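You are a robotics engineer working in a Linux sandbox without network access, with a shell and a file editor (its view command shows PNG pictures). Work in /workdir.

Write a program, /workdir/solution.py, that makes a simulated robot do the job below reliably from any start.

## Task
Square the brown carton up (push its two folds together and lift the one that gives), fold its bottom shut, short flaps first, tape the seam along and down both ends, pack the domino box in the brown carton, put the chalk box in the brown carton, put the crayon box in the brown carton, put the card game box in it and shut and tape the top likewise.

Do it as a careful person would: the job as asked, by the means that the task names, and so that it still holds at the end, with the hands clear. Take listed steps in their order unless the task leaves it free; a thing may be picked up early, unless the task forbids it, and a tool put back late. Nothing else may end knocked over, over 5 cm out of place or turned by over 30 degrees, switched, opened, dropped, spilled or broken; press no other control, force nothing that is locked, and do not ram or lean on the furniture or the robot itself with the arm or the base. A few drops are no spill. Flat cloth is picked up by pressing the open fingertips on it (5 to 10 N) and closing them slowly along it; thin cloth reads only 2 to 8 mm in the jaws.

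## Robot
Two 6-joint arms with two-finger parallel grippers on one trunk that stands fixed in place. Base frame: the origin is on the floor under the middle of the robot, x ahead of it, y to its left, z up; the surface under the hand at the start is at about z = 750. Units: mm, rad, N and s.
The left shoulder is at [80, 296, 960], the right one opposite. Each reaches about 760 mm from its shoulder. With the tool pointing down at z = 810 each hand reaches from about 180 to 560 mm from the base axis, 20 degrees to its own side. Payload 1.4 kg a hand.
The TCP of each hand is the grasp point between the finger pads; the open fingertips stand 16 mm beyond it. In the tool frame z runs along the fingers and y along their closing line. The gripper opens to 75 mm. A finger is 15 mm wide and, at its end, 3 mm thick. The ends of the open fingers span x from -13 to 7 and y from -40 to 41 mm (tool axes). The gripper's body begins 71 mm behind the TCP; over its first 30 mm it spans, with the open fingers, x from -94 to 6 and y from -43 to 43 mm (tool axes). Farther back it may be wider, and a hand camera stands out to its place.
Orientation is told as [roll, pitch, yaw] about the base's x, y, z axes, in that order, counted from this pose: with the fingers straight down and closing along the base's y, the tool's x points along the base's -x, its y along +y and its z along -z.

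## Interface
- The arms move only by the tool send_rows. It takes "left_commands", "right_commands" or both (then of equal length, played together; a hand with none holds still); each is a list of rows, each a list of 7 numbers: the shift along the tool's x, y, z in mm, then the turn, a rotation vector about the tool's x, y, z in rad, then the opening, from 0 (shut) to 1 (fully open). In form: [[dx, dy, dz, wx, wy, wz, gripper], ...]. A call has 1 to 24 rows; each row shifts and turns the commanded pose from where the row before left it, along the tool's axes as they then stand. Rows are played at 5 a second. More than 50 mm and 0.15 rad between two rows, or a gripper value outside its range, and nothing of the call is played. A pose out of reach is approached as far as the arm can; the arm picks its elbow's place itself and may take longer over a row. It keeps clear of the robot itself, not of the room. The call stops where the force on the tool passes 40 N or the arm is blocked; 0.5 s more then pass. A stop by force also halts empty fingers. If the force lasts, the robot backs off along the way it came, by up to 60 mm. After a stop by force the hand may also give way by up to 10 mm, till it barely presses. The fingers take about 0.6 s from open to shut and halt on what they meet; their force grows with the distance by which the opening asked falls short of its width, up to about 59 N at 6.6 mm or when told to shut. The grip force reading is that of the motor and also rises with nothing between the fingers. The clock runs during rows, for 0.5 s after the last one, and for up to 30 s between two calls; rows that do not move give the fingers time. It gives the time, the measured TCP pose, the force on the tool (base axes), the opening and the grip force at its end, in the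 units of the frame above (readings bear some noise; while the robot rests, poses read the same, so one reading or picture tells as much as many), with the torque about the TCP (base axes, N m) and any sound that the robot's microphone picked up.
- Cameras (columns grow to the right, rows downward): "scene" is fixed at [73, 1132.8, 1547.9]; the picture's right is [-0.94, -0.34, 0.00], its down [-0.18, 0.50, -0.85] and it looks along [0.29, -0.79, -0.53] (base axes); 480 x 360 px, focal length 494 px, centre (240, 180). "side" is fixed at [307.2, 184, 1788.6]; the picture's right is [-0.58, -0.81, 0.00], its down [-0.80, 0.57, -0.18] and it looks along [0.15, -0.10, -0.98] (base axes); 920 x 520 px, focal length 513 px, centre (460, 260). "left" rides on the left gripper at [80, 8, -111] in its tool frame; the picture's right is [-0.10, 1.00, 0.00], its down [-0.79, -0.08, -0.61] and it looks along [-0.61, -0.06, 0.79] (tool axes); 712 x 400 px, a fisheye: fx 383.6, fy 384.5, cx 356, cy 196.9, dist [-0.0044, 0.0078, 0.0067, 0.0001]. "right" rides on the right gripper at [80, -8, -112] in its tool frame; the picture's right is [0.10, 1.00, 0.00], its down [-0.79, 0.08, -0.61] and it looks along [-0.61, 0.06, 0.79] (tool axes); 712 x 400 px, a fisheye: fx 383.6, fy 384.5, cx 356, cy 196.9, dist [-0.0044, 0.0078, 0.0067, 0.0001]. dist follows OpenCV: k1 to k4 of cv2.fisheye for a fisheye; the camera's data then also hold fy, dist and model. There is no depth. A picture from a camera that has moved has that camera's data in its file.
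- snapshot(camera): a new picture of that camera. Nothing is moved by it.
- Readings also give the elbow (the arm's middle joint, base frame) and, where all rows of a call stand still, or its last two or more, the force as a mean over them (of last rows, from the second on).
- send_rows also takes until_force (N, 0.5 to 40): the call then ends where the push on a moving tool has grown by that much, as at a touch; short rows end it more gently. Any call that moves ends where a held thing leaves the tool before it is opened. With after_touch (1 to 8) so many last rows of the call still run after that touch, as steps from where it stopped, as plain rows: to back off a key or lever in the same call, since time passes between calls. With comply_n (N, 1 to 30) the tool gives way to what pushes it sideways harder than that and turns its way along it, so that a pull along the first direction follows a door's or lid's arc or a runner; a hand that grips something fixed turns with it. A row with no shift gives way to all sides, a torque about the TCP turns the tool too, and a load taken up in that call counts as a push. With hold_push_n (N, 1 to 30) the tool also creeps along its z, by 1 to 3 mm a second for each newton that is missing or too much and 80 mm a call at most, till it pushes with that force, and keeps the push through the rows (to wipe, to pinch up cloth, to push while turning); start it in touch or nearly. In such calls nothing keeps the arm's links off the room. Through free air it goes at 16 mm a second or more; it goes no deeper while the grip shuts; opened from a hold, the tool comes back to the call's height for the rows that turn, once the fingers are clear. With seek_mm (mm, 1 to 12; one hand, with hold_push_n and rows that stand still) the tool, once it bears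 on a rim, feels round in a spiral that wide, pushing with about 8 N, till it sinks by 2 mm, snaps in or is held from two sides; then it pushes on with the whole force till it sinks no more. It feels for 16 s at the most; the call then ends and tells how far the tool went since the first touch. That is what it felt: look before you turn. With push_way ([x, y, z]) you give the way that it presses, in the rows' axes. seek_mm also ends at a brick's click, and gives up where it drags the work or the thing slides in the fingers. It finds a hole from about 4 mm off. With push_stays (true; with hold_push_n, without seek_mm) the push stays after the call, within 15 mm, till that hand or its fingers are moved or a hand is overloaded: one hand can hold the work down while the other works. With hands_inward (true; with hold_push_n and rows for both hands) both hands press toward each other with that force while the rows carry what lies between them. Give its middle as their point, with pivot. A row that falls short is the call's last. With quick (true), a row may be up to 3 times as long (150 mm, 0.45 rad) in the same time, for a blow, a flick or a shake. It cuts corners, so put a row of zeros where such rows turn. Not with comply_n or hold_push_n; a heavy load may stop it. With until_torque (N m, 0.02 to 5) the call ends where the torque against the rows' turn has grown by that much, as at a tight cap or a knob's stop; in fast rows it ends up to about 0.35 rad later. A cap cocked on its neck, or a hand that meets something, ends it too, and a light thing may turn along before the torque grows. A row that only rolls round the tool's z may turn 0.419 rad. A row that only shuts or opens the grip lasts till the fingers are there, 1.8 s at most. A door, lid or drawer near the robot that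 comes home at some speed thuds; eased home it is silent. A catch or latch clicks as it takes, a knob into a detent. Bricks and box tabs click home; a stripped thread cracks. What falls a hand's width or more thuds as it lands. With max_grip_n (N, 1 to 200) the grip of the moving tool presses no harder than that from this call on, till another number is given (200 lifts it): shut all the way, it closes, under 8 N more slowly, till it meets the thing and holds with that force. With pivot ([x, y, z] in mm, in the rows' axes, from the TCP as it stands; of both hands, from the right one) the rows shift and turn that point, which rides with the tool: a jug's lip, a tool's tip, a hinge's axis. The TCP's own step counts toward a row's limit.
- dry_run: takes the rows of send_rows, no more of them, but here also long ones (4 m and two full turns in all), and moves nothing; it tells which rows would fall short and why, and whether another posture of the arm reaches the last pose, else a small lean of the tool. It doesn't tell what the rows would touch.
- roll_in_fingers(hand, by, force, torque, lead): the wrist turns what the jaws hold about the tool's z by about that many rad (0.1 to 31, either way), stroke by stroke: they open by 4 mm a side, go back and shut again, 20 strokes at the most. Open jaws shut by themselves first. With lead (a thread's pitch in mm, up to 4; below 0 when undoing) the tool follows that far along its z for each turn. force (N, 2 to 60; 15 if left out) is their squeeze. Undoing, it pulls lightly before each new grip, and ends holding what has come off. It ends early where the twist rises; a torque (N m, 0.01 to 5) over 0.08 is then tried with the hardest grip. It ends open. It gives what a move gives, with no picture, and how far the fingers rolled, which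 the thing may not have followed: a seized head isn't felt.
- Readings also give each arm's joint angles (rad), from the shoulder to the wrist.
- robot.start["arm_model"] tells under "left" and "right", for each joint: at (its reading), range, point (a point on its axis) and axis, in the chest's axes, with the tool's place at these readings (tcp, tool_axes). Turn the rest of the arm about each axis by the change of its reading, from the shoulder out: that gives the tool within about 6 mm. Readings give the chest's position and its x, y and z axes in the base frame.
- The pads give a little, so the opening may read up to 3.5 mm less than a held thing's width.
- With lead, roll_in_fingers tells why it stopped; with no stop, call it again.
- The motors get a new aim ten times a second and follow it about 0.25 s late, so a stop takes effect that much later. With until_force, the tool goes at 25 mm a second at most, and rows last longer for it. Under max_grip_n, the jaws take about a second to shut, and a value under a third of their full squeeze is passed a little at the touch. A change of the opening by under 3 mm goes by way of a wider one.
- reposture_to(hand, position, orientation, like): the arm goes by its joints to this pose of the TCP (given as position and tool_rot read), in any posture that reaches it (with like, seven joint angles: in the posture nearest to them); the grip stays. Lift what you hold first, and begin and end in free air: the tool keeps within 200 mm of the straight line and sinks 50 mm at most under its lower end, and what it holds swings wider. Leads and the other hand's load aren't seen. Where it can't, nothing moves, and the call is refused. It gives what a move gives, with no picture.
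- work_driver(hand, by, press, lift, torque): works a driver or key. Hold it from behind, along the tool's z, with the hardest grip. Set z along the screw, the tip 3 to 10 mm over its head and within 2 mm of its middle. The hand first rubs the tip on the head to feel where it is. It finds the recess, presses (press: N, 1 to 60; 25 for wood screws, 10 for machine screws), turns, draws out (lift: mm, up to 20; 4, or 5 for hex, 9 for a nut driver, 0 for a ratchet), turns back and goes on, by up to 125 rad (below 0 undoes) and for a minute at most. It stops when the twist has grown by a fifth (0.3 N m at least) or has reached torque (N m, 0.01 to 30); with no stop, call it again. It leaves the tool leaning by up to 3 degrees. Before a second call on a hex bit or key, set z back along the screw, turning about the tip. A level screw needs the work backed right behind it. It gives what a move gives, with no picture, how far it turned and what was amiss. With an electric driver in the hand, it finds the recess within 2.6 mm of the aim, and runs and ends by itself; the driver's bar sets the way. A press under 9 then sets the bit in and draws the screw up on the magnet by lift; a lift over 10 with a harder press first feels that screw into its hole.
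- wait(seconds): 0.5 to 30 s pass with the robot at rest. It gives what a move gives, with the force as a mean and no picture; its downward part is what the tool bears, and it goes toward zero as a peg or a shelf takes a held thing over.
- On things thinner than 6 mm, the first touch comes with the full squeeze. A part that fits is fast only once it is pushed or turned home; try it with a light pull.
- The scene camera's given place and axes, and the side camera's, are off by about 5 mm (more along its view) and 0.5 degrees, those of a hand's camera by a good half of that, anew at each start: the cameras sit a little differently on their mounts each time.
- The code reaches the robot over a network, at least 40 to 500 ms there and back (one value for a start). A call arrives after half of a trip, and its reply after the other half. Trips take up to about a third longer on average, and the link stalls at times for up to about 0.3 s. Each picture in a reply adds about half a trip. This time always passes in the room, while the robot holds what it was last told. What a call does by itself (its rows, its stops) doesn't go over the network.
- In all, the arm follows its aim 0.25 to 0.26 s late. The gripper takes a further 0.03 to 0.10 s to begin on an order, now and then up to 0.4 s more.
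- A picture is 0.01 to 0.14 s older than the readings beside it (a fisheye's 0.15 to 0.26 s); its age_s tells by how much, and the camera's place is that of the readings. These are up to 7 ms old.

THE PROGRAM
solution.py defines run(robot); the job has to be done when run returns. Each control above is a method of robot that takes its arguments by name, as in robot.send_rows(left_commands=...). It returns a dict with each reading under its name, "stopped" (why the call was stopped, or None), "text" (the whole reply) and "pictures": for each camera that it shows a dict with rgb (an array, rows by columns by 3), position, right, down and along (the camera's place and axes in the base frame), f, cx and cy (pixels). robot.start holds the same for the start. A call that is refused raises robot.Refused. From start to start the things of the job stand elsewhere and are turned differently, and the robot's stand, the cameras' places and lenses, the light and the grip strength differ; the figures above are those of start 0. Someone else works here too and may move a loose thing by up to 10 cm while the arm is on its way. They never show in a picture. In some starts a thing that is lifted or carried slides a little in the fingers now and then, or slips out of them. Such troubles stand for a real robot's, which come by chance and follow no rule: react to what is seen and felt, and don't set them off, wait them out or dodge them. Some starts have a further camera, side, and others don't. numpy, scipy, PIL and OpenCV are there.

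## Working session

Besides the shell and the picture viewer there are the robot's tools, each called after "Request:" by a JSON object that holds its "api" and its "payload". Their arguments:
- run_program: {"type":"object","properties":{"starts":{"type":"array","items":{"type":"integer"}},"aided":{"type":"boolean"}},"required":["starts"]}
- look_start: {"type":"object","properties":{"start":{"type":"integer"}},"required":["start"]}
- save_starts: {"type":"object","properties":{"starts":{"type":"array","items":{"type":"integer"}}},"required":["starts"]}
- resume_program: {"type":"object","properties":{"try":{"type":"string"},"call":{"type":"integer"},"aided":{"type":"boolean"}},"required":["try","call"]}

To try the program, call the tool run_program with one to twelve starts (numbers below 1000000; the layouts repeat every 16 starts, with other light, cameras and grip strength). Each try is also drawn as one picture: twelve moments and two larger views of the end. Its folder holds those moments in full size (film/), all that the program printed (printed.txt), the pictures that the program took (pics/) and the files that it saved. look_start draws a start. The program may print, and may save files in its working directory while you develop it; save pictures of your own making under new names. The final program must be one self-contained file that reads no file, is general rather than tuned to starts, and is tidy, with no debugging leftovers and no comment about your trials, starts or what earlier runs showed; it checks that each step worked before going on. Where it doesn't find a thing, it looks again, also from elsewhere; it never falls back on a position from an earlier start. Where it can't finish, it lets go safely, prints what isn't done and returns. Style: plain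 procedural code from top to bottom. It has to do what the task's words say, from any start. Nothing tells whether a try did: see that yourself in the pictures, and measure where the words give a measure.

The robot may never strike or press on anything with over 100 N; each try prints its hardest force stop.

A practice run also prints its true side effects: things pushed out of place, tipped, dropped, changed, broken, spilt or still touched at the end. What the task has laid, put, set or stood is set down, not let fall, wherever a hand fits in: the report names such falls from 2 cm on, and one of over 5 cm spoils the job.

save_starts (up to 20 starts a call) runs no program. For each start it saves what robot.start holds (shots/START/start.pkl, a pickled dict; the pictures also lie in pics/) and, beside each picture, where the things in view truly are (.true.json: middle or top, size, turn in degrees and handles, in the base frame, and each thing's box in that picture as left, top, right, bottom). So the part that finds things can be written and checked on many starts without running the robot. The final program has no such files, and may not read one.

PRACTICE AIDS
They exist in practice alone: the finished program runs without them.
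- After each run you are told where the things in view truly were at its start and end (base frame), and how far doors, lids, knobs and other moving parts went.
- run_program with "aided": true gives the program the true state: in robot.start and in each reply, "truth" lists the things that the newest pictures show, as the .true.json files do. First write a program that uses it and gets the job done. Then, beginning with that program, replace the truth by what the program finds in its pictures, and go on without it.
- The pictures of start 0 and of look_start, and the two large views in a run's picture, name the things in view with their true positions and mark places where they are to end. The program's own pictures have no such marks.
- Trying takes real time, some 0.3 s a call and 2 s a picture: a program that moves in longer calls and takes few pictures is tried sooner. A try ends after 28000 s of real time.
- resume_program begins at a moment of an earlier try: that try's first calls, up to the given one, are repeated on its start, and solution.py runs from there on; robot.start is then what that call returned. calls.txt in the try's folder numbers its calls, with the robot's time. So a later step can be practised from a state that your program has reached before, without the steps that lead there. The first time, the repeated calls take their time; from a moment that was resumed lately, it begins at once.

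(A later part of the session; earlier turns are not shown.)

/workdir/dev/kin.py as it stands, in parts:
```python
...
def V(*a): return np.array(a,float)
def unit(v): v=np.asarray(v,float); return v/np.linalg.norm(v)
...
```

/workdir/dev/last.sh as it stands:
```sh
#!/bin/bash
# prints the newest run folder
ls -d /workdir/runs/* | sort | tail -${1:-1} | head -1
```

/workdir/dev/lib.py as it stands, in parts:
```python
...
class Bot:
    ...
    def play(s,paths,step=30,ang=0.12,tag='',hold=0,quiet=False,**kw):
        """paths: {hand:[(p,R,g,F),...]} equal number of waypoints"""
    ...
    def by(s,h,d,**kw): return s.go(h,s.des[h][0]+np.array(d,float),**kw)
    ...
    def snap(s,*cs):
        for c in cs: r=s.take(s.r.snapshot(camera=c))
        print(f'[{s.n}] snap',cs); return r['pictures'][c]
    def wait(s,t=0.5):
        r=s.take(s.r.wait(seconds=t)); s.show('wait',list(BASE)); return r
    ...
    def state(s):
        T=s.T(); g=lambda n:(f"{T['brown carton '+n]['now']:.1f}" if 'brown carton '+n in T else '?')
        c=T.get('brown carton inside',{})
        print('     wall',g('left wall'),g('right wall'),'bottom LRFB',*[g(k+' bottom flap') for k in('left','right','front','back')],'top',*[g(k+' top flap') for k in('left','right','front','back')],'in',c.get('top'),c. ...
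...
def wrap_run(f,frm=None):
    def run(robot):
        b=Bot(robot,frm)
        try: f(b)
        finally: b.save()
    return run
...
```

```bash
cd /workdir; for k in 2 1; do head -c 2600 $(dev/last.sh $k)/printed.txt | cut -c1-170; done
```

```text
[1 t=3.6]  l p=(389,35,821) d=(0,0,0) dr=(0,0,0) F=(0.0,0.0,0.1) w=0.0 | r p=(245,-174,838) d=(0,0,0) dr=(0,0,0) F=(-0.2,0.0,0.3) w=0.0 ['right hand out of reach, approac
[2 t=5.6] touch l p=(388,37,807) d=(-0,1,2) dr=(-0,-0,-0) F=(0.1,-0.3,-0.9) w=0.0 | r p=(247,-174,822) d=(2,1,-0) dr=(-0,-0,0) F=(-1.6,0.1,2.2) w=0.0 
[3 t=8.0]  l p=(374,50,785) d=(-14,14,-22) dr=(3,3,-1) F=(-0.2,0.2,-4.1) w=0.0 
[4 t=10.1]  r p=(277,-175,822) d=(0,-1,-2) dr=(-1,-0,0) F=(-2.1,0.4,2.9) w=0.0 
     wall 2.0 ? bottom LRFB 0.0 ? 0.0 0.0 top 0.0 ? 0.0 0.0 in [345.0, 30.0, 832.0] -90.0 LW [390.0, 60.0, 767.0] BW [390.0, -110.0, 770.0]
[5 t=11.4]  r p=(287,-176,829) d=(-0,-1,-4) dr=(-1,-0,-0) F=(-3.5,0.6,5.1) w=0.0 
     wall 2.0 ? bottom LRFB 0.0 ? 0.0 0.0 top 0.0 ? 0.0 0.0 in [345.0, 30.0, 832.0] -90.0 LW [390.0, 60.0, 767.0] BW [390.0, -110.0, 770.0]
[6 t=12.6]  r p=(291,-176,841) d=(-0,-1,-3) dr=(-1,-0,-0) F=(-3.0,0.7,4.4) w=0.0 
     wall 2.0 ? bottom LRFB 0.0 ? 0.0 0.0 top 0.0 ? 0.0 0.0 in [345.0, 30.0, 832.0] -90.0 LW [390.0, 60.0, 767.0] BW [390.0, -110.0, 770.0]
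[7 t=13.9]  r p=(302,-176,861) d=(0,-2,-3) dr=(-1,-0,0) F=(-2.7,0.5,3.8) w=0.0 
     wall 2.0 ? bottom LRFB 0.0 ? 0.0 0.0 top 0.0 ? 0.0 0.0 in [345.0, 30.0, 832.0] -90.0 LW [390.0, 60.0, 767.0] BW [390.0, -110.0, 770.0]
[8 t=15.3]  r p=(320,-175,878) d=(0,-0,-0) dr=(-0,-0,0) F=(-0.5,0.3,0.3) w=0.0 
     wall 2.0 ? bottom LRFB 0.0 ? 0.0 0.0 top 0.0 ? 0.0 0.0 in [345.0, 30.0, 832.0] -90.0 LW [390.0, 60.0, 767.0] BW [390.0, -110.0, 770.0]
[9 t=16.7]  r p=(342,-176,886) d=(0,-1,-0) dr=(-0,-0,0) F=(-0.6,0.3,0.5) w=0.0 
     wall 2.0 ? bottom LRFB 0.0 ? 0.0 0.0 top 0.0 ? 0.0 0.0 in [345.0, 30.0, 832.0] -90.0 LW [390.0, 60.0, 767.0] BW [390.0, -110.0, 770.0]
[10] snap ('scene',)
[11 t=18.2]  r p=(304,-175,906) d=(3,-0,-0) dr=(-0,-0,0) F=(-1.6,0.2,2.0) w=0.0 
     wall 2.0 ? bottom LRFB 0.0 ? 0.0 0.0 top 0.0 ? 0.0 0.0 in [345.0, 30.0, 832.0] -90.0 LW [390.0, 60.0, 767.0] BW [390.0, -110.0, 770.0]
[12 t=21.8] wait l p=(374,50,785) d=(-14,14,-22) dr=(3,3,-1) F=(-0.2,0.2,-4.2) w=0.0 | r p=(304,-175,906) d=(3,-0,-0) dr=(-0,-0,0) F=(-1.6,0.2,2.0) w=0.0 
     wall 2.0 ? bottom LRFB 0.0 ? 0.0 0.0 top 0.0 ? 0.0 0.0 in [345.0, 30.0, 832.0] -90.0 LW [390.0, 60.0, 767.0] BW [390.0, -110.0, 770.0]
[13] snap ('scene',)
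[2 t=4.8] touch l p=(434,206,774) d=(-2,-1,8) dr=(-0,0,0) F=(0.3,-1.2,-2.4) w=0.0 | r p=(439,-178,775) d=(2,0,5) dr=(-0,-0,-0) F=(0.1,0.5,-2.4) w=0.0 
   wall 2.0
   wall 2.0
   wall 2.0
   wall 2.0
   wall 2.0
[9 t=16.0]  l p=(430,185,776) d=(-5,-7,2) dr=(-1,1,0) F=(0.2,-28.6,-1.4) w=0.0 | r p=(443,-153,784) d=(1,10,-4) dr=(1,-0,1) F=(-0.5,28.2,1.9) w=0.0 
   wall 3.0
[10 t=17.3]  l p=(430,184,776) d=(-5,-7,2) dr=(-1,1,0) F=(0.3,-28.4,-2.2) w=0.0 | r p=(444,-152,801) d=(2,10,1) dr=(1,-1,0) F=(-0.5,28.4,0.2) w=0.0 
   wall 10.1
[11] snap ('scene',)
     wall 10.1 10.1 bottom LRFB 0.0 -0.0 0.1 0.0 top 0.0 -0.0 ? 0.0 in [394.0, 79.0, 832.0] -89.0 LW [437.0, 111.0, 777.0] BW [442.0, -58.0, 789.0]
```

View /workdir/v/a.png

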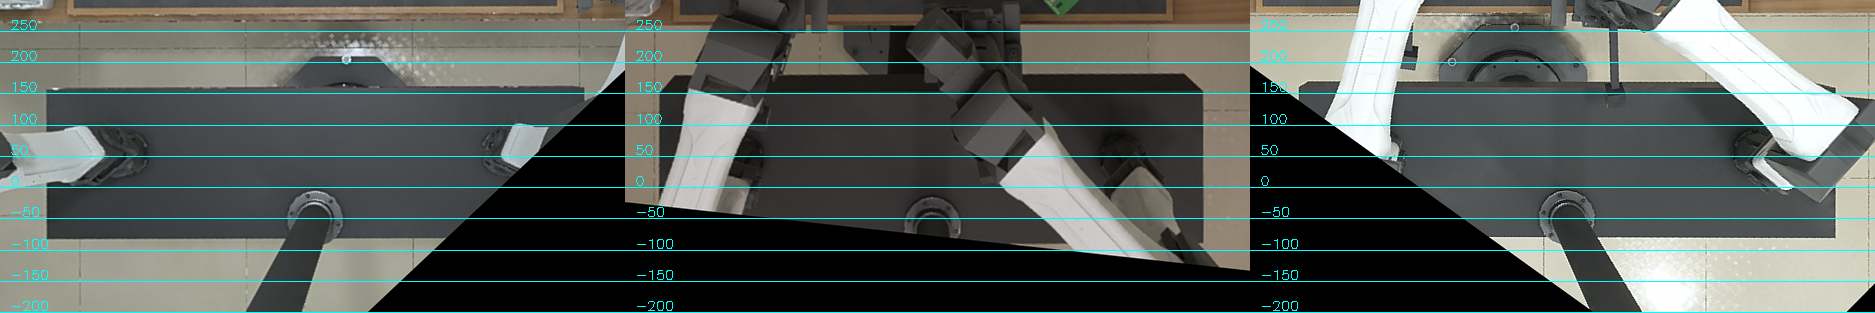

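```bash
cd /workdir; cat > solution.py <<'E'
import sys; sys.path.insert(0,'/workdir/dev')
from lib import *
def main(b):
    pl=b.des['left'][0]; pr=b.des['right'][0]
    C=lambda t:V(0,-140*cos(radians(t)),140*sin(radians(t)))
    p0=pr-C(10)
    for th,f in ((15,22),(22,16),(30,11),(45,7),(60,5),(75,4),(90,3),(100,3)):
        d=unit(V(0,200,0)-C(th))
        b.play({'left':[(pl,None,None,(0,-f*d[1],-2))],'right':[(p0+C(th)-V(0,0,th/10),None,None,f*d)]},step=10,hold=1); b.state()
    b.snap('scene')
    for th in (90,80,70,60,50):
        b.play({'left':[(pl,None,None,(0,0,-2))],'right':[(p0+C(th)-V(0,0,th/10),None,None,Z)]},step=10,hold=1); b.state()
    b.by('right',(0,-60,0));b.state();b.wait(5);b.state()
    b.snap('scene','side'); b.state()
run=wrap_run(main,('008_start3',11))
E
cat > dev/p.sh <<'E'
#!/bin/bash
cut -c1-${2:-190} $(/workdir/dev/last.sh ${1:-1})/printed.txt | head -c ${3:-6000}
E
chmod +x dev/p.sh
```

```text
(no output)
```

Request:
{"api": "resume_program", "payload": {"try": "008_start3", "call": 11, "aided": true}}

```text
start 3: the program crashed; ended at 28 s after 7 calls; force stops 0; side effects: carton board is still touched; toy carton right is still touched; toy carton left is still touched; picture: runs/009_start3/film.png
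truly, at the start (base frame, mm): brown carton middle [440.0, 80.0, 761.0], turned -90.0 degrees; domino box middle [585.0, 321.0, 777.0], turned -88.0 degrees; brown carton inside top [395.0, 80.0, 832.0], turned -90.0 degrees; chalk box middle [302.0, -210.0, 774.0], turned -137.0 degrees; crayon box middle [411.0, 298.0, 773.0], turned -72.0 degrees; card game box middle [509.0, -221.0, 771.0], turned -80.0 degrees; brown carton back bottom flap middle [354.0, -60.0, 770.0], turned to 0.0 degrees (shut 90.0, open 0.0); brown carton left bottom flap middle [358.0, 110.0, 767.0], turned to 0.0 degrees (shut 90.0, open 0.0); brown carton right bottom flap middle [358.0, -90.0, 763.0], turned to -0.0 degrees (shut 90.0, open 0.0); brown carton front bottom flap middle [354.0, 80.0, 761.0], turned to 0.0 degrees (shut 90.0, open 0.0); brown carton left wall middle [440.0, 110.0, 767.0], turned to 2.0 degrees (shut 90.0, open 0.0); brown carton back wall middle [440.0, -60.0, 770.0], turned to 178.0 degrees (shut 90.0, open 0.0); brown carton right wall middle [440.0, -90.0, 763.0], turned to 2.0 degrees (shut 90.0, open 0.0); black work board middle [440.0, 10.0, 754.0], turned -90.0 degrees; brown carton left top flap middle [522.0, 110.0, 767.0], turned to 0.0 degrees (shut 90.0, open 0.0); base tier left door middle [395.0, 485.0, 871.0], turned to 0.0 degrees (shut 0.0, open 150.0)
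truly, at the end (base frame, mm): brown carton middle [439.0, 78.0, 762.0], turned -88.0 degrees; domino box middle [585.0, 321.0, 777.0], turned -88.0 degrees; brown carton inside top [395.0, 76.0, 834.0], turned -88.0 degrees; chalk box middle [302.0, -210.0, 774.0], turned -137.0 degrees; crayon box middle [411.0, 298.0, 773.0], turned -72.0 degrees; card game box middle [509.0, -221.0, 771.0], turned -80.0 degrees; brown carton left wall middle [436.0, 184.0, 835.0], turned to 93.4 degrees (shut 90.0, open 0.0); brown carton right wall middle [442.0, -20.0, 833.0], turned to 93.4 degrees (shut 90.0, open 0.0); brown carton left bottom flap middle [353.0, 181.0, 835.0], turned to 0.0 degrees (shut 90.0, open 0.0); brown carton right top flap middle [525.0, -17.0, 833.0], turned to -0.0 degrees (shut 90.0, open 0.0); brown carton left top flap middle [518.0, 186.0, 835.0], turned to 0.0 degrees (shut 90.0, open 0.0); brown carton back wall middle [439.0, 85.0, 906.0], turned to 86.6 degrees (shut 90.0, open 0.0); brown carton right bottom flap middle [360.0, -23.0, 834.0], turned to -0.0 degrees (shut 90.0, open 0.0); brown carton back top flap middle [526.0, 88.0, 905.0], turned to 0.0 degrees (shut 90.0, open 0.0); brown carton front bottom flap middle [353.0, 75.0, 763.0], turned to 0.0 degrees (shut 90.0, open 0.0); brown carton back bottom flap middle [353.0, 83.0, 906.0], turned to 0.0 degrees (shut 90.0, open 0.0)
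truly, parts that move: brown carton back bottom flap turns from 90 (shut) to 0 (open) degrees: 0 at the start, 0 to 0 on the way, 0 at the end; brown carton left bottom flap turns from 90 (shut) to 0 (open) degrees: 0 at the start, 0 to 0 on the way, 0 at the end; brown carton right bottom flap turns from 90 (shut) to 0 (open) degrees: -0 at the start, -0 to -0 on the way, -0 at the end; brown carton front bottom flap turns from 90 (shut) to 0 (open) degrees: 0 at the start, 0 to 0.1 on the way, 0 at the end; brown carton left wall turns from 90 (shut) to 0 (open) degrees: 2 at the start, 2 to 93.4 on the way, 93.4 at the end; brown carton back wall turns from 90 (shut) to 0 (open) degrees: 178 at the start, 86.6 to 178 on the way, 86.6 at the end; brown carton right wall turns from 90 (shut) to 0 (open) degrees: 2 at the start, 2 to 93.4 on the way, 93.4 at the end; brown carton left top flap turns from 90 (shut) to 0 (open) degrees: 0 at the start, 0 to 0 on the way, 0 at the end
0, 78.0, 832.0] -88.0 LW [437.0, 117.0, 795.0] BW [443.0, -47.0, 825.0]
[15 t=23.2]  l p=(432,189,774) d=(-3,-3,0) dr=(-0,1,0) F=(0.2,-5.7,-1.5) w=0.0 | r p=(446,-129,867) d=(4,-6,-3) dr=(-2,-1,1) F=(-0.7,8.0,-1.5) w=0.0 
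     wall 41.0 41.0 bottom LRFB 0.0 -0.0 0.0 0.0 top 0.0 -0.0 ? 0.0 in [394.0, 78.0, 833.0] -88.0 LW [437.0, 128.0, 810.0] BW [442.0, -26.0, 856.0]
[16 t=24.7]  l p=(432,189,774) d=(-3,-3,-0) dr=(-0,1,1) F=(0.2,-3.8,-1.6) w=0.0 | r p=(445,-101,894) d=(3,-7,4) dr=(-1,-1,0) F=(-0.6,6.2,-3.5) w=0.0 
     wall 57.5 57.5 bottom LRFB 0.0 -0.0 0.0 0.0 top 0.0 -0.0 ? 0.0 in [394.0, 77.0, 833.0] -88.0 LW [437.0, 143.0, 823.0] BW [441.0, 3.0, 883.0]
[17 t=26.3]  l p=(432,189,774) d=(-3,-2,-0) dr=(-0,1,1) F=(0.2,-2.9,-1.7) w=0.0 | r p=(444,-65,912) d=(2,-5,9) dr=(-1,-1,0) F=(-0.6,4.8,-4.9) w=0.0 
     wall 75.0 75.0 bottom LRFB 0.0 -0.0 0.0 0.0 top 0.0 -0.0 ? 0.0 in [394.0, 77.0, 833.0] -88.0 LW [436.0, 162.0, 832.0] BW [440.0, 41.0, 900.0]
[18 t=28.0]  l p=(432,190,774) d=(-3,-2,-0) dr=(0,1,0) F=(0.2,-2.0,-1.9) w=0.0 | r p=(444,-24,903) d=(2,0,-3) dr=(-0,-1,0) F=(-0.6,2.3,-0.9) w=0.0 
     wall 93.4 93.4 bottom LRFB 0.0 -0.0 0.0 0.0 top 0.0 -0.0 ? 0.0 in [395.0, 76.0, 834.0] -88.0 LW [436.0, 184.0, 835.0] BW [439.0, 85.0, 906.0]
Traceback (most recent call last):
  File "/workdir/dev/lib.py", line 108, in run
    try: f(b)
         ~^^^
  File "solution.py", line 9, in main
    b.play({'left':[(pl,None,None,(0,-f*d[1],-2))],'right':[(p0+C(th)-V(0,0,th/10),None,None,f*d)]},step=10,hold=1); b.state()
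    ~~~~~~^^^^^^^^^^^^^^^^^^^^^^^^^^^^^^^^^^^^^^^^^^^^^^^^^^^^^^^^^^^^^^^^^^^^^^^^^^^^^^^^^^^^^^^^^^^^^^^^^^^^^^^^^
  File "/workdir/dev/lib.py", line 49, in play
    a=loaded(h,cur[h][0],cur[h][1],cur[h][3]); c=loaded(h,tg[h][0],tg[h][1],tg[h][3])
                                                 ~~~~~~^^^^^^^^^^^^^^^^^^^^^^^^^^^^^^
  File "/workdir/dev/lib.py", line 8, in loaded
    return fk(h,t+jac(h,t).T@np.r_[F,np.zeros(6-len(F))]/K)
                  ~~~^^^^^
  File "/workdir/dev/kin.py", line 50, in jac
    p,R,(s,e,w,u),(A,A2,A3,A4)=fk(h,t,True)
                               ~~^^^^^^^^^^
  File "/workdir/dev/kin.py", line 28, in fk
    A=Rz(t[0]); s=BASE[h]+A@V(20,0,0)
         ~^^^
TypeError: 'NoneType' object is not subscriptable
```

```bash
cd /workdir; ls runs; dev/p.sh | head -24; cat $(dev/last.sh)/calls.txt | sed -n '9,14p'
```

```text
002_start0
003_start10
004_start14
005_start14
006_start14
007_start14
008_start14
008_start3
009_start3
[12 t=19.1]  l p=(430,186,776) d=(-5,-6,1) dr=(-1,2,1) F=(0.2,-20.5,-1.6) w=0.0 | r p=(446,-154,808) d=(4,6,-2) dr=(1,-1,0) F=(-0.6,20.7,-1.1) w=0.0 
     wall 13.3 13.3 bottom LRFB 0.0 -0.0 0.0 0.0 top 0.0 -0.0 ? 0.0 in [394.0, 78.0, 832.0] -88.0 LW [438.0, 112.0, 781.0] BW [443.0, -56.0, 797.0]
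[13 t=20.5]  l p=(431,187,775) d=(-4,-5,1) dr=(-0,1,1) F=(0.1,-14.4,-1.4) w=0.0 | r p=(447,-152,820) d=(6,2,-6) dr=(1,-1,0) F=(-0.9,15.1,-0.1) w=0.0 
     wall 18.3 18.3 bottom LRFB 0.0 -0.0 0.0 0.0 top 0.0 -0.0 ? 0.0 in [394.0, 78.0, 832.0] -88.0 LW [438.0, 114.0, 787.0] BW [443.0, -53.0, 809.0]
[14 t=21.8]  l p=(431,188,775) d=(-4,-4,0) dr=(-0,1,1) F=(0.2,-9.7,-1.5) w=0.0 | r p=(446,-147,836) d=(4,-2,-7) dr=(-0,-1,0) F=(-0.8,10.8,-0.0) w=0.0 
     wall 25.5 25.5 bottom LRFB 0.0 -0.0 0.0 0.0 top 0.0 -0.0 ? 0.0 in [394.0, 78.0, 832.0] -88.0 LW [437.0, 117.0, 795.0] BW [443.0, -47.0, 825.0]
[15 t=23.2]  l p=(432,189,774) d=(-3,-3,0) dr=(-0,1,0) F=(0.2,-5.7,-1.5) w=0.0 | r p=(446,-129,867) d=(4,-6,-3) dr=(-2,-1,1) F=(-0.7,8.0,-1.5) w=0.0 
     wall 41.0 41.0 bottom LRFB 0.0 -0.0 0.0 0.0 top 0.0 -0.0 ? 0.0 in [394.0, 78.0, 833.0] -88.0 LW [437.0, 128.0, 810.0] BW [442.0, -26.0, 856.0]
[16 t=24.7]  l p=(432,189,774) d=(-3,-3,-0) dr=(-0,1,1) F=(0.2,-3.8,-1.6) w=0.0 | r p=(445,-101,894) d=(3,-7,4) dr=(-1,-1,0) F=(-0.6,6.2,-3.5) w=0.0 
     wall 57.5 57.5 bottom LRFB 0.0 -0.0 0.0 0.0 top 0.0 -0.0 ? 0.0 in [394.0, 77.0, 833.0] -88.0 LW [437.0, 143.0, 823.0] BW [441.0, 3.0, 883.0]
[17 t=26.3]  l p=(432,189,774) d=(-3,-2,-0) dr=(-0,1,1) F=(0.2,-2.9,-1.7) w=0.0 | r p=(444,-65,912) d=(2,-5,9) dr=(-1,-1,0) F=(-0.6,4.8,-4.9) w=0.0 
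     wall 75.0 75.0 bottom LRFB 0.0 -0.0 0.0 0.0 top 0.0 -0.0 ? 0.0 in [394.0, 77.0, 833.0] -88.0 LW [436.0, 162.0, 832.0] BW [440.0, 41.0, 900.0]
[18 t=28.0]  l p=(432,190,774) d=(-3,-2,-0) dr=(0,1,0) F=(0.2,-2.0,-1.9) w=0.0 | r p=(444,-24,903) d=(2,0,-3) dr=(-0,-1,0) F=(-0.6,2.3,-0.9) w=0.0 
     wall 93.4 93.4 bottom LRFB 0.0 -0.0 0.0 0.0 top 0.0 -0.0 ? 0.0 in [395.0, 76.0, 834.0] -88.0 LW [436.0, 184.0, 835.0] BW [439.0, 85.0, 906.0]
Traceback (most recent call last):
  File "/workdir/dev/lib.py", line 108, in run
    try: f(b)
         ~^^^
  File "solution.py", line 9, in main
    b.play({'left':[(pl,None,None,(0,-f*d[1],-2))],'right':[(p0+C(th)-V(0,0,th/10),None,None,f*d)]},step=10,hold=1); b.state()
9 16.0 s send_rows
10 17.3 s send_rows
11 17.4 s snapshot
12 19.1 s send_rows
13 20.5 s send_rows
14 21.8 s send_rows
```

```bash
cd /workdir; ls; ls runs; cat dev/kin.py; cat dev/lib.py
```

```text
dev
pics
runs
shots
solution.py
start0
v
002_start0
003_start10
004_start14
005_start14
006_start14
007_start14
008_start14
008_start3
009_start3
import numpy as np
from scipy.spatial.transform import Rotation as Rot
from math import sin, cos, atan2, acos, asin, hypot, pi, radians, degrees
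R0=np.diag([-1.,1,-1])
def rpy(r,p,y): return Rot.from_euler('xyz',[r,p,y]).as_matrix()@R0
def Rx(a): return np.array([[1,0,0],[0,cos(a),-sin(a)],[0,sin(a),cos(a)]])
def Ry(a): return np.array([[cos(a),0,sin(a)],[0,1,0],[-sin(a),0,cos(a)]])
def Rz(a): return np.array([[cos(a),-sin(a),0],[sin(a),cos(a),0],[0,0,1]])
def V(*a): return np.array(a,float)
def unit(v): v=np.asarray(v,float); return v/np.linalg.norm(v)
def frame(z,x=None,y=None):
    z=unit(z)
    if x is not None:
        x=unit(np.asarray(x,float)-z*np.dot(x,z)); y=np.cross(z,x)
    else:
        y=unit(np.asarray(y,float)-z*np.dot(y,z)); x=np.cross(y,z)
    return np.column_stack([x,y,z])
BASE={'left':V(60,300,960),'right':V(60,-300,960)}
LO=V(-2.58,-1.536,0.035,-1.536,-1.536,-2.059); HI=V(2.58,2.059,3.054,1.536,1.536,2.059)
L1=264.;L2=hypot(245,60);OFF=atan2(60,245)
def own(h,q):
    s=-1 if h=='left' else 1
    return V(s*q[0],q[1],q[3],q[4],s*(q[5]-pi/2),s*q[6])
def theirs(h,t):
    s=-1 if h=='left' else 1
    return [s*t[0],t[1],0.0,t[2],t[3],s*t[4]+pi/2,s*t[5]]
def fk(h,t,pts=False):
    A=Rz(t[0]); s=BASE[h]+A@V(20,0,0)
    A2=A@Ry(t[1]); e=s+A2@V(0,0,264)
    A3=A2@Ry(t[2]); w=e+A3@V(-60,0,245)
    A4=A3@Ry(t[3]); u=w+A4@V(0,0,74)
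    R=A4@Rx(t[4])@Rz(t[5]); p=u+R@V(44,0,166.3)
    if pts: return p,R,(s,e,w,u),(A,A2,A3,A4)
    return p,R
def wrap(a): return (a+pi)%(2*pi)-pi
def ik(h,p,R):
    """joint angles and margin to limits (rad); margin<0: unreachable"""
    u=p-R@V(44,0,166.3)-BASE[h]
    t0=atan2(u[1],u[0]); A=Rz(t0); M=A.T@R
    t4=-asin(np.clip(M[1,2],-1,1)); ph=atan2(M[0,2],M[2,2])
    N=(Ry(ph)@Rx(t4)).T@M; t5=atan2(N[1,0],N[0,0])
    r=hypot(u[0],u[1])-20-74*sin(ph); z=u[2]-74*cos(ph); d=hypot(r,z)
    c=(d*d-L1*L1-L2*L2)/(2*L1*L2)
    if abs(c)>1: return None,-1-(abs(c)-1)
    b=acos(c); t1=atan2(r,z)-atan2(L2*sin(b),L1+L2*cos(b)); t2=b+OFF
    t3=wrap(ph-t1-t2)
    t=V(t0,t1,t2,t3,t4,t5)
    return t,min((t-LO).min(),(HI-t).min(),b-0.15)
def jac(h,t):
    p,R,(s,e,w,u),(A,A2,A3,A4)=fk(h,t,True)
    ax=[V(0,0,1),A[:,1],A[:,1],A[:,1],A4[:,0],R[:,2]]; pt=[BASE[h],s,e,w,u,u]
    return np.array([np.r_[np.cross(a,p-q)/1000,a] for a,q in zip(ax,pt)]).T
from kin import *
import time, json, pickle, os
K=V(80,80,80,10,10,10)
np.set_printoptions(precision=2,suppress=True,linewidth=200)
def loaded(h,p,R,F):
    if not np.any(F): return p,R
    t,_=ik(h,p,R)
    return fk(h,t+jac(h,t).T@np.r_[F,np.zeros(6-len(F))]/K)
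def slerp(A,B,k): return A@Rot.from_rotvec(Rot.from_matrix(A.T@B).as_rotvec()*k).as_matrix()
def angle(A,B): return np.linalg.norm(Rot.from_matrix(A.T@B).as_rotvec())
class Bot:
    def __init__(s,robot,frm=None):
        s.r=robot; s.last=robot.start
        s.cmd={h:s.pose(h) for h in BASE}
        s.des={h:(*s.pose(h),min(1,s.last[h+'_gripper_width']/75),np.zeros(3)) for h in BASE}
        s.n=0; s.truth={}; s.log=[]; s.mem={}
        if frm:
            L=pickle.load(open(f'/workdir/runs/{frm[0]}/log.pkl','rb'))
            e=[x for x in L if x['n']==frm[1]][-1]; s.cmd=e['cmd']; s.des=e['des']; s.n=e['n']; s.mem=e['mem']
        s.take(robot.start,False)
    def take(s,r,count=True):
        if count: s.n+=1
        if 'left_position' in r: s.last=r
        for t in r.get('truth',[]) or []: s.truth[t['name']]=t
        s.log.append({**{k:v for k,v in r.items() if k!='pictures'},'n':s.n,'cmd':dict(s.cmd),'des':dict(s.des),'mem':dict(s.mem),'pics':r.get('pictures',{})})
        return r
    def pose(s,h): return np.array(s.last[h+'_position']),rpy(*s.last[h+'_tool_rot'])
    def force(s,h):
        """force that the tool exerts, from the joints' deflection"""
        t=own(h,s.last[h+'_joint angles']); tc,_=ik(h,*s.cmd[h])
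        if tc is None: return np.zeros(3)
        w=V(1,1,1,5,5,5); J=jac(h,t)
        return np.linalg.lstsq(J[:3].T*w[:,None],K*(tc-t)*w,rcond=None)[0]
    def show(s,tag,hs):
        r=s.last
        extra=[l[:100] for l in r['text'].split('\n') if not l.startswith(('left_','right_','chest','clock','stops so far')) and 'joints allow' not in l]
        f=lambda v,n=0:'('+','.join(f'{x:.{n}f}' for x in v)+')'
        print(f"[{s.n} t={r['clock']}] {tag}",' | '.join(f"{h[0]} p={f(r[h+'_position'])} d={f(s.pose(h)[0]-s.des[h][0])} dr={f(np.degrees(Rot.from_matrix(s.pose(h)[1]@s.des[h][1].T).as_rotvec()))} F={f(s.force(h),1)} w={r[h+'_gripper_width']:.1f}" for h in hs),extra or '',flush=True)
    def play(s,paths,step=30,ang=0.12,tag='',hold=0,quiet=False,**kw):
        """paths: {hand:[(p,R,g,F),...]} equal number of waypoints"""
        hs=list(paths); m=len(paths[hs[0]])
        seq={h:[] for h in hs}
        cur={h:s.des[h] for h in hs}
        for i in range(m):
            tg={}; n=1
            for h in hs:
                w=list(paths[h][i])+[None]*4
                tg[h]=[cur[h][k] if w[k] is None else (np.array(w[k],float) if k!=2 else w[k]) for k in range(4)]
                a=loaded(h,cur[h][0],cur[h][1],cur[h][3]); c=loaded(h,tg[h][0],tg[h][1],tg[h][3])
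                n=max(n,int(np.ceil(np.linalg.norm(a[0]-c[0])/step-1e-6)),int(np.ceil(angle(a[1],c[1])/ang-1e-6)))
            for h in hs:
                p,R,g,F=tg[h]; p0,Ra,_,F0=cur[h]
                for k in range(1,n+1): seq[h].append((p0+(p-p0)*k/n,slerp(Ra,R,k/n),g,F0+(F-F0)*k/n))
                cur[h]=tuple(tg[h])
        for h in hs:
            seq[h]+=[seq[h][-1]]*hold
            mg=min(ik(h,w[0],w[1])[1] for w in seq[h])
            if mg<0.0: print('WARN unreachable',h,tag,round(mg,3))
        N=len(seq[hs[0]])
        for a in range(0,N,24):
            args={}
            for h in hs:
                rows=[]; p0,Ra=s.cmd[h]
                for w in seq[h][a:a+24]:
                    p,R=loaded(h,w[0],w[1],w[3])
                    rows.append([*map(float,Ra.T@(p-p0)),*map(float,Rot.from_matrix(Ra.T@R).as_rotvec()),float(w[2])]); p0,Ra=p,R
                args[h+'_commands']=rows; s.cmd[h]=(p0,Ra); s.des[h]=w
            r=s.r.send_rows(**args,**kw)
            bad=r['stopped'] or 'out of reach' in r['text']
            if bad:
                s.last=r
                for h in hs: s.cmd[h]=s.pose(h); s.des[h]=(*s.pose(h),s.des[h][2],np.zeros(3))
            s.take(r)
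            if not quiet or bad: s.show(tag,hs)
            if bad: break
        return r
    def go(s,h,p=None,R=None,g=None,F=None,**kw): return s.play({h:[(p,R,g,F)]},**kw)
    def by(s,h,d,**kw): return s.go(h,s.des[h][0]+np.array(d,float),**kw)
    def grip(s,h,g,**kw): return s.go(h,None,None,g,tag='grip',**kw)
    def snap(s,*cs):
        for c in cs: r=s.take(s.r.snapshot(camera=c))
        print(f'[{s.n}] snap',cs); return r['pictures'][c]
    def wait(s,t=0.5):
        r=s.take(s.r.wait(seconds=t)); s.show('wait',list(BASE)); return r
    def jpath(s,h,p,R,g=None,n=None):
        t0,_=ik(h,*s.des[h][:2]); t1,m=ik(h,np.array(p,float),R)
        if t1 is None: raise Exception('unreachable')
        n=n or int(max(2,np.abs(t1-t0).max()/0.1))
        return [(*fk(h,t0+(t1-t0)*k/n),g,np.zeros(3)) for k in range(1,n+1)]
    def jgo(s,h,p,R,g=None,**kw):
        return s.play({h:s.jpath(h,p,R,g)},step=45,ang=0.145,**kw)
    def touch(s,hs,depth=8,step=3):
        """lower the given hands softly by depth"""
        return s.play({h:[(s.des[h][0]-V(0,0,depth),)] for h in hs},step=step,hold=1,tag='touch')
    def T(s):
        return {t['name']:t for t in s.last.get('truth',[])}
    def state(s):
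        T=s.T(); g=lambda n:(f"{T['brown carton '+n]['now']:.1f}" if 'brown carton '+n in T else '?')
        c=T.get('brown carton inside',{})
        print('     wall',g('left wall'),g('right wall'),'bottom LRFB',*[g(k+' bottom flap') for k in('left','right','front','back')],'top',*[g(k+' top flap') for k in('left','right','front','back')],'in',c.get('top'),c.get('yaw'),'LW',T.get('brown carton left wall',{}).get('centre'),'BW',T.get('brown carton back wall',{}).get('centre'))
    def save(s):
        pickle.dump(s.log,open('log.pkl','wb'))
CAM={'left':V(80,8,-111),'right':V(80,-8,-112)}
def tip(R,p,d=16): return np.array(p,float)-R[:,2]*d+R[:,0]*3
def wrap_run(f,frm=None):
    def run(robot):
        b=Bot(robot,frm)
        try: f(b)
        finally: b.save()
    return run
Z=np.zeros(3)
```

```bash
cd /workdir; cat solution.py; cat dev/cam.py; cat dev/p.sh dev/last.sh; cat runs/009_start3/calls.txt | cut -c1-200
```

```text
import sys; sys.path.insert(0,'/workdir/dev')
from lib import *
def main(b):
    pl=b.des['left'][0]; pr=b.des['right'][0]
    C=lambda t:V(0,-140*cos(radians(t)),140*sin(radians(t)))
    p0=pr-C(10)
    for th,f in ((15,22),(22,16),(30,11),(45,7),(60,5),(75,4),(90,3),(100,3)):
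        d=unit(V(0,200,0)-C(th))
        b.play({'left':[(pl,None,None,(0,-f*d[1],-2))],'right':[(p0+C(th)-V(0,0,th/10),None,None,f*d)]},step=10,hold=1); b.state()
    b.snap('scene')
    for th in (90,80,70,60,50):
        b.play({'left':[(pl,None,None,(0,0,-2))],'right':[(p0+C(th)-V(0,0,th/10),None,None,Z)]},step=10,hold=1); b.state()
    b.by('right',(0,-60,0));b.state();b.wait(5);b.state()
    b.snap('scene','side'); b.state()
run=wrap_run(main,('008_start3',11))
from kin import *
import cv2, json
from PIL import Image
class Cam:
    def __init__(s,d):
        s.p=np.array(d['position'],float); M=np.column_stack([d['right'],d['down'],d['along']]).astype(float)
        u,_,v=np.linalg.svd(M); s.R=u@v
        s.f=d['f']; s.fy=d.get('fy',d['f']); s.c=V(d['cx'],d['cy']); s.k=np.array(d['dist']) if d.get('model')=='fisheye' else None
        s.rgb=d.get('rgb')
    def proj(s,P):
        Q=(np.atleast_2d(P)-s.p)@s.R
        if s.k is None: xy=Q[:,:2]/Q[:,2:3]
        else:
            r=np.hypot(Q[:,0],Q[:,1])+1e-9; t=np.arctan2(r,Q[:,2]); t2=t*t
            xy=Q[:,:2]*(t*(1+t2*(s.k[0]+t2*(s.k[1]+t2*(s.k[2]+t2*s.k[3]))))/r)[:,None]
        return xy*[s.f,s.fy]+s.c-0.5
    def ray(s,uv):
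        xy=(np.atleast_2d(uv)+0.5-s.c)/[s.f,s.fy]
        if s.k is None: d=np.column_stack([xy,np.ones(len(xy))])
        else:
            r=np.hypot(*xy.T)+1e-9; t=r.copy()
            for _ in range(8):
                t2=t*t; t=r/(1+t2*(s.k[0]+t2*(s.k[1]+t2*(s.k[2]+t2*s.k[3]))))
            d=np.column_stack([xy*(np.sin(t)/r)[:,None],np.cos(t)])
        d=d@s.R.T
        return d/np.linalg.norm(d,axis=1,keepdims=True)
    def hit(s,uv,z):
        d=s.ray(uv); return s.p+d*((z-s.p[2])/d[:,2])[:,None]
def load(path):
    d=json.load(open(path[:-4]+'.json')) if __import__('os').path.exists(path[:-4]+'.json') else json.load(open(__import__('os').path.dirname(path)+'/000_'+path[:-4].split('_')[-1]+'.json'))
    d['rgb']=np.array(Image.open(path).convert('RGB')); return Cam(d)
def box_edges(c,size,yaw):
    R=Rz(radians(yaw)); P=np.array([[x,y,z] for x in(-.5,.5) for y in(-.5,.5) for z in(-.5,.5)])*size@R.T+c
    return [(P[i],P[j]) for i in range(8) for j in range(i) if bin(i^j).count('1')==1]
def draw(img,cam,edges,col=(255,0,255),S=1):
    for a,b in edges:
        uv=(cam.proj(np.linspace(a,b,20))+0.5)*S-0.5
        if np.abs(uv).max()<5000: cv2.polylines(img,[np.round(uv*16).astype(np.int32)],False,col,1,cv2.LINE_AA,4)
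def ortho(cam,z,x0,x1,y0,y1,res=1.0):
    xs=np.arange(x1,x0,-res); ys=np.arange(y1,y0,-res)
    X,Y=np.meshgrid(xs,ys,indexing='ij'); uv=cam.proj(np.column_stack([X.ravel(),Y.ravel(),np.full(X.size,z)])).reshape(*X.shape,2).astype(np.float32)
    return cv2.remap(cam.rgb,uv[...,0],uv[...,1],cv2.INTER_CUBIC)
#!/bin/bash
cut -c1-${2:-190} $(/workdir/dev/last.sh ${1:-1})/printed.txt | head -c ${3:-6000}
#!/bin/bash
# prints the newest run folder
ls -d /workdir/runs/* | sort | tail -${1:-1} | head -1
1 2.8 s send_rows
2 4.8 s send_rows
3 6.7 s send_rows
4 8.3 s send_rows
5 10.0 s send_rows
6 11.7 s send_rows
7 13.3 s send_rows
8 14.9 s send_rows
9 16.0 s send_rows
10 17.3 s send_rows
11 17.4 s snapshot
12 19.1 s send_rows
13 20.5 s send_rows
14 21.8 s send_rows
15 23.2 s send_rows
16 24.7 s send_rows
17 26.3 s send_rows
18 28.0 s send_rows
```

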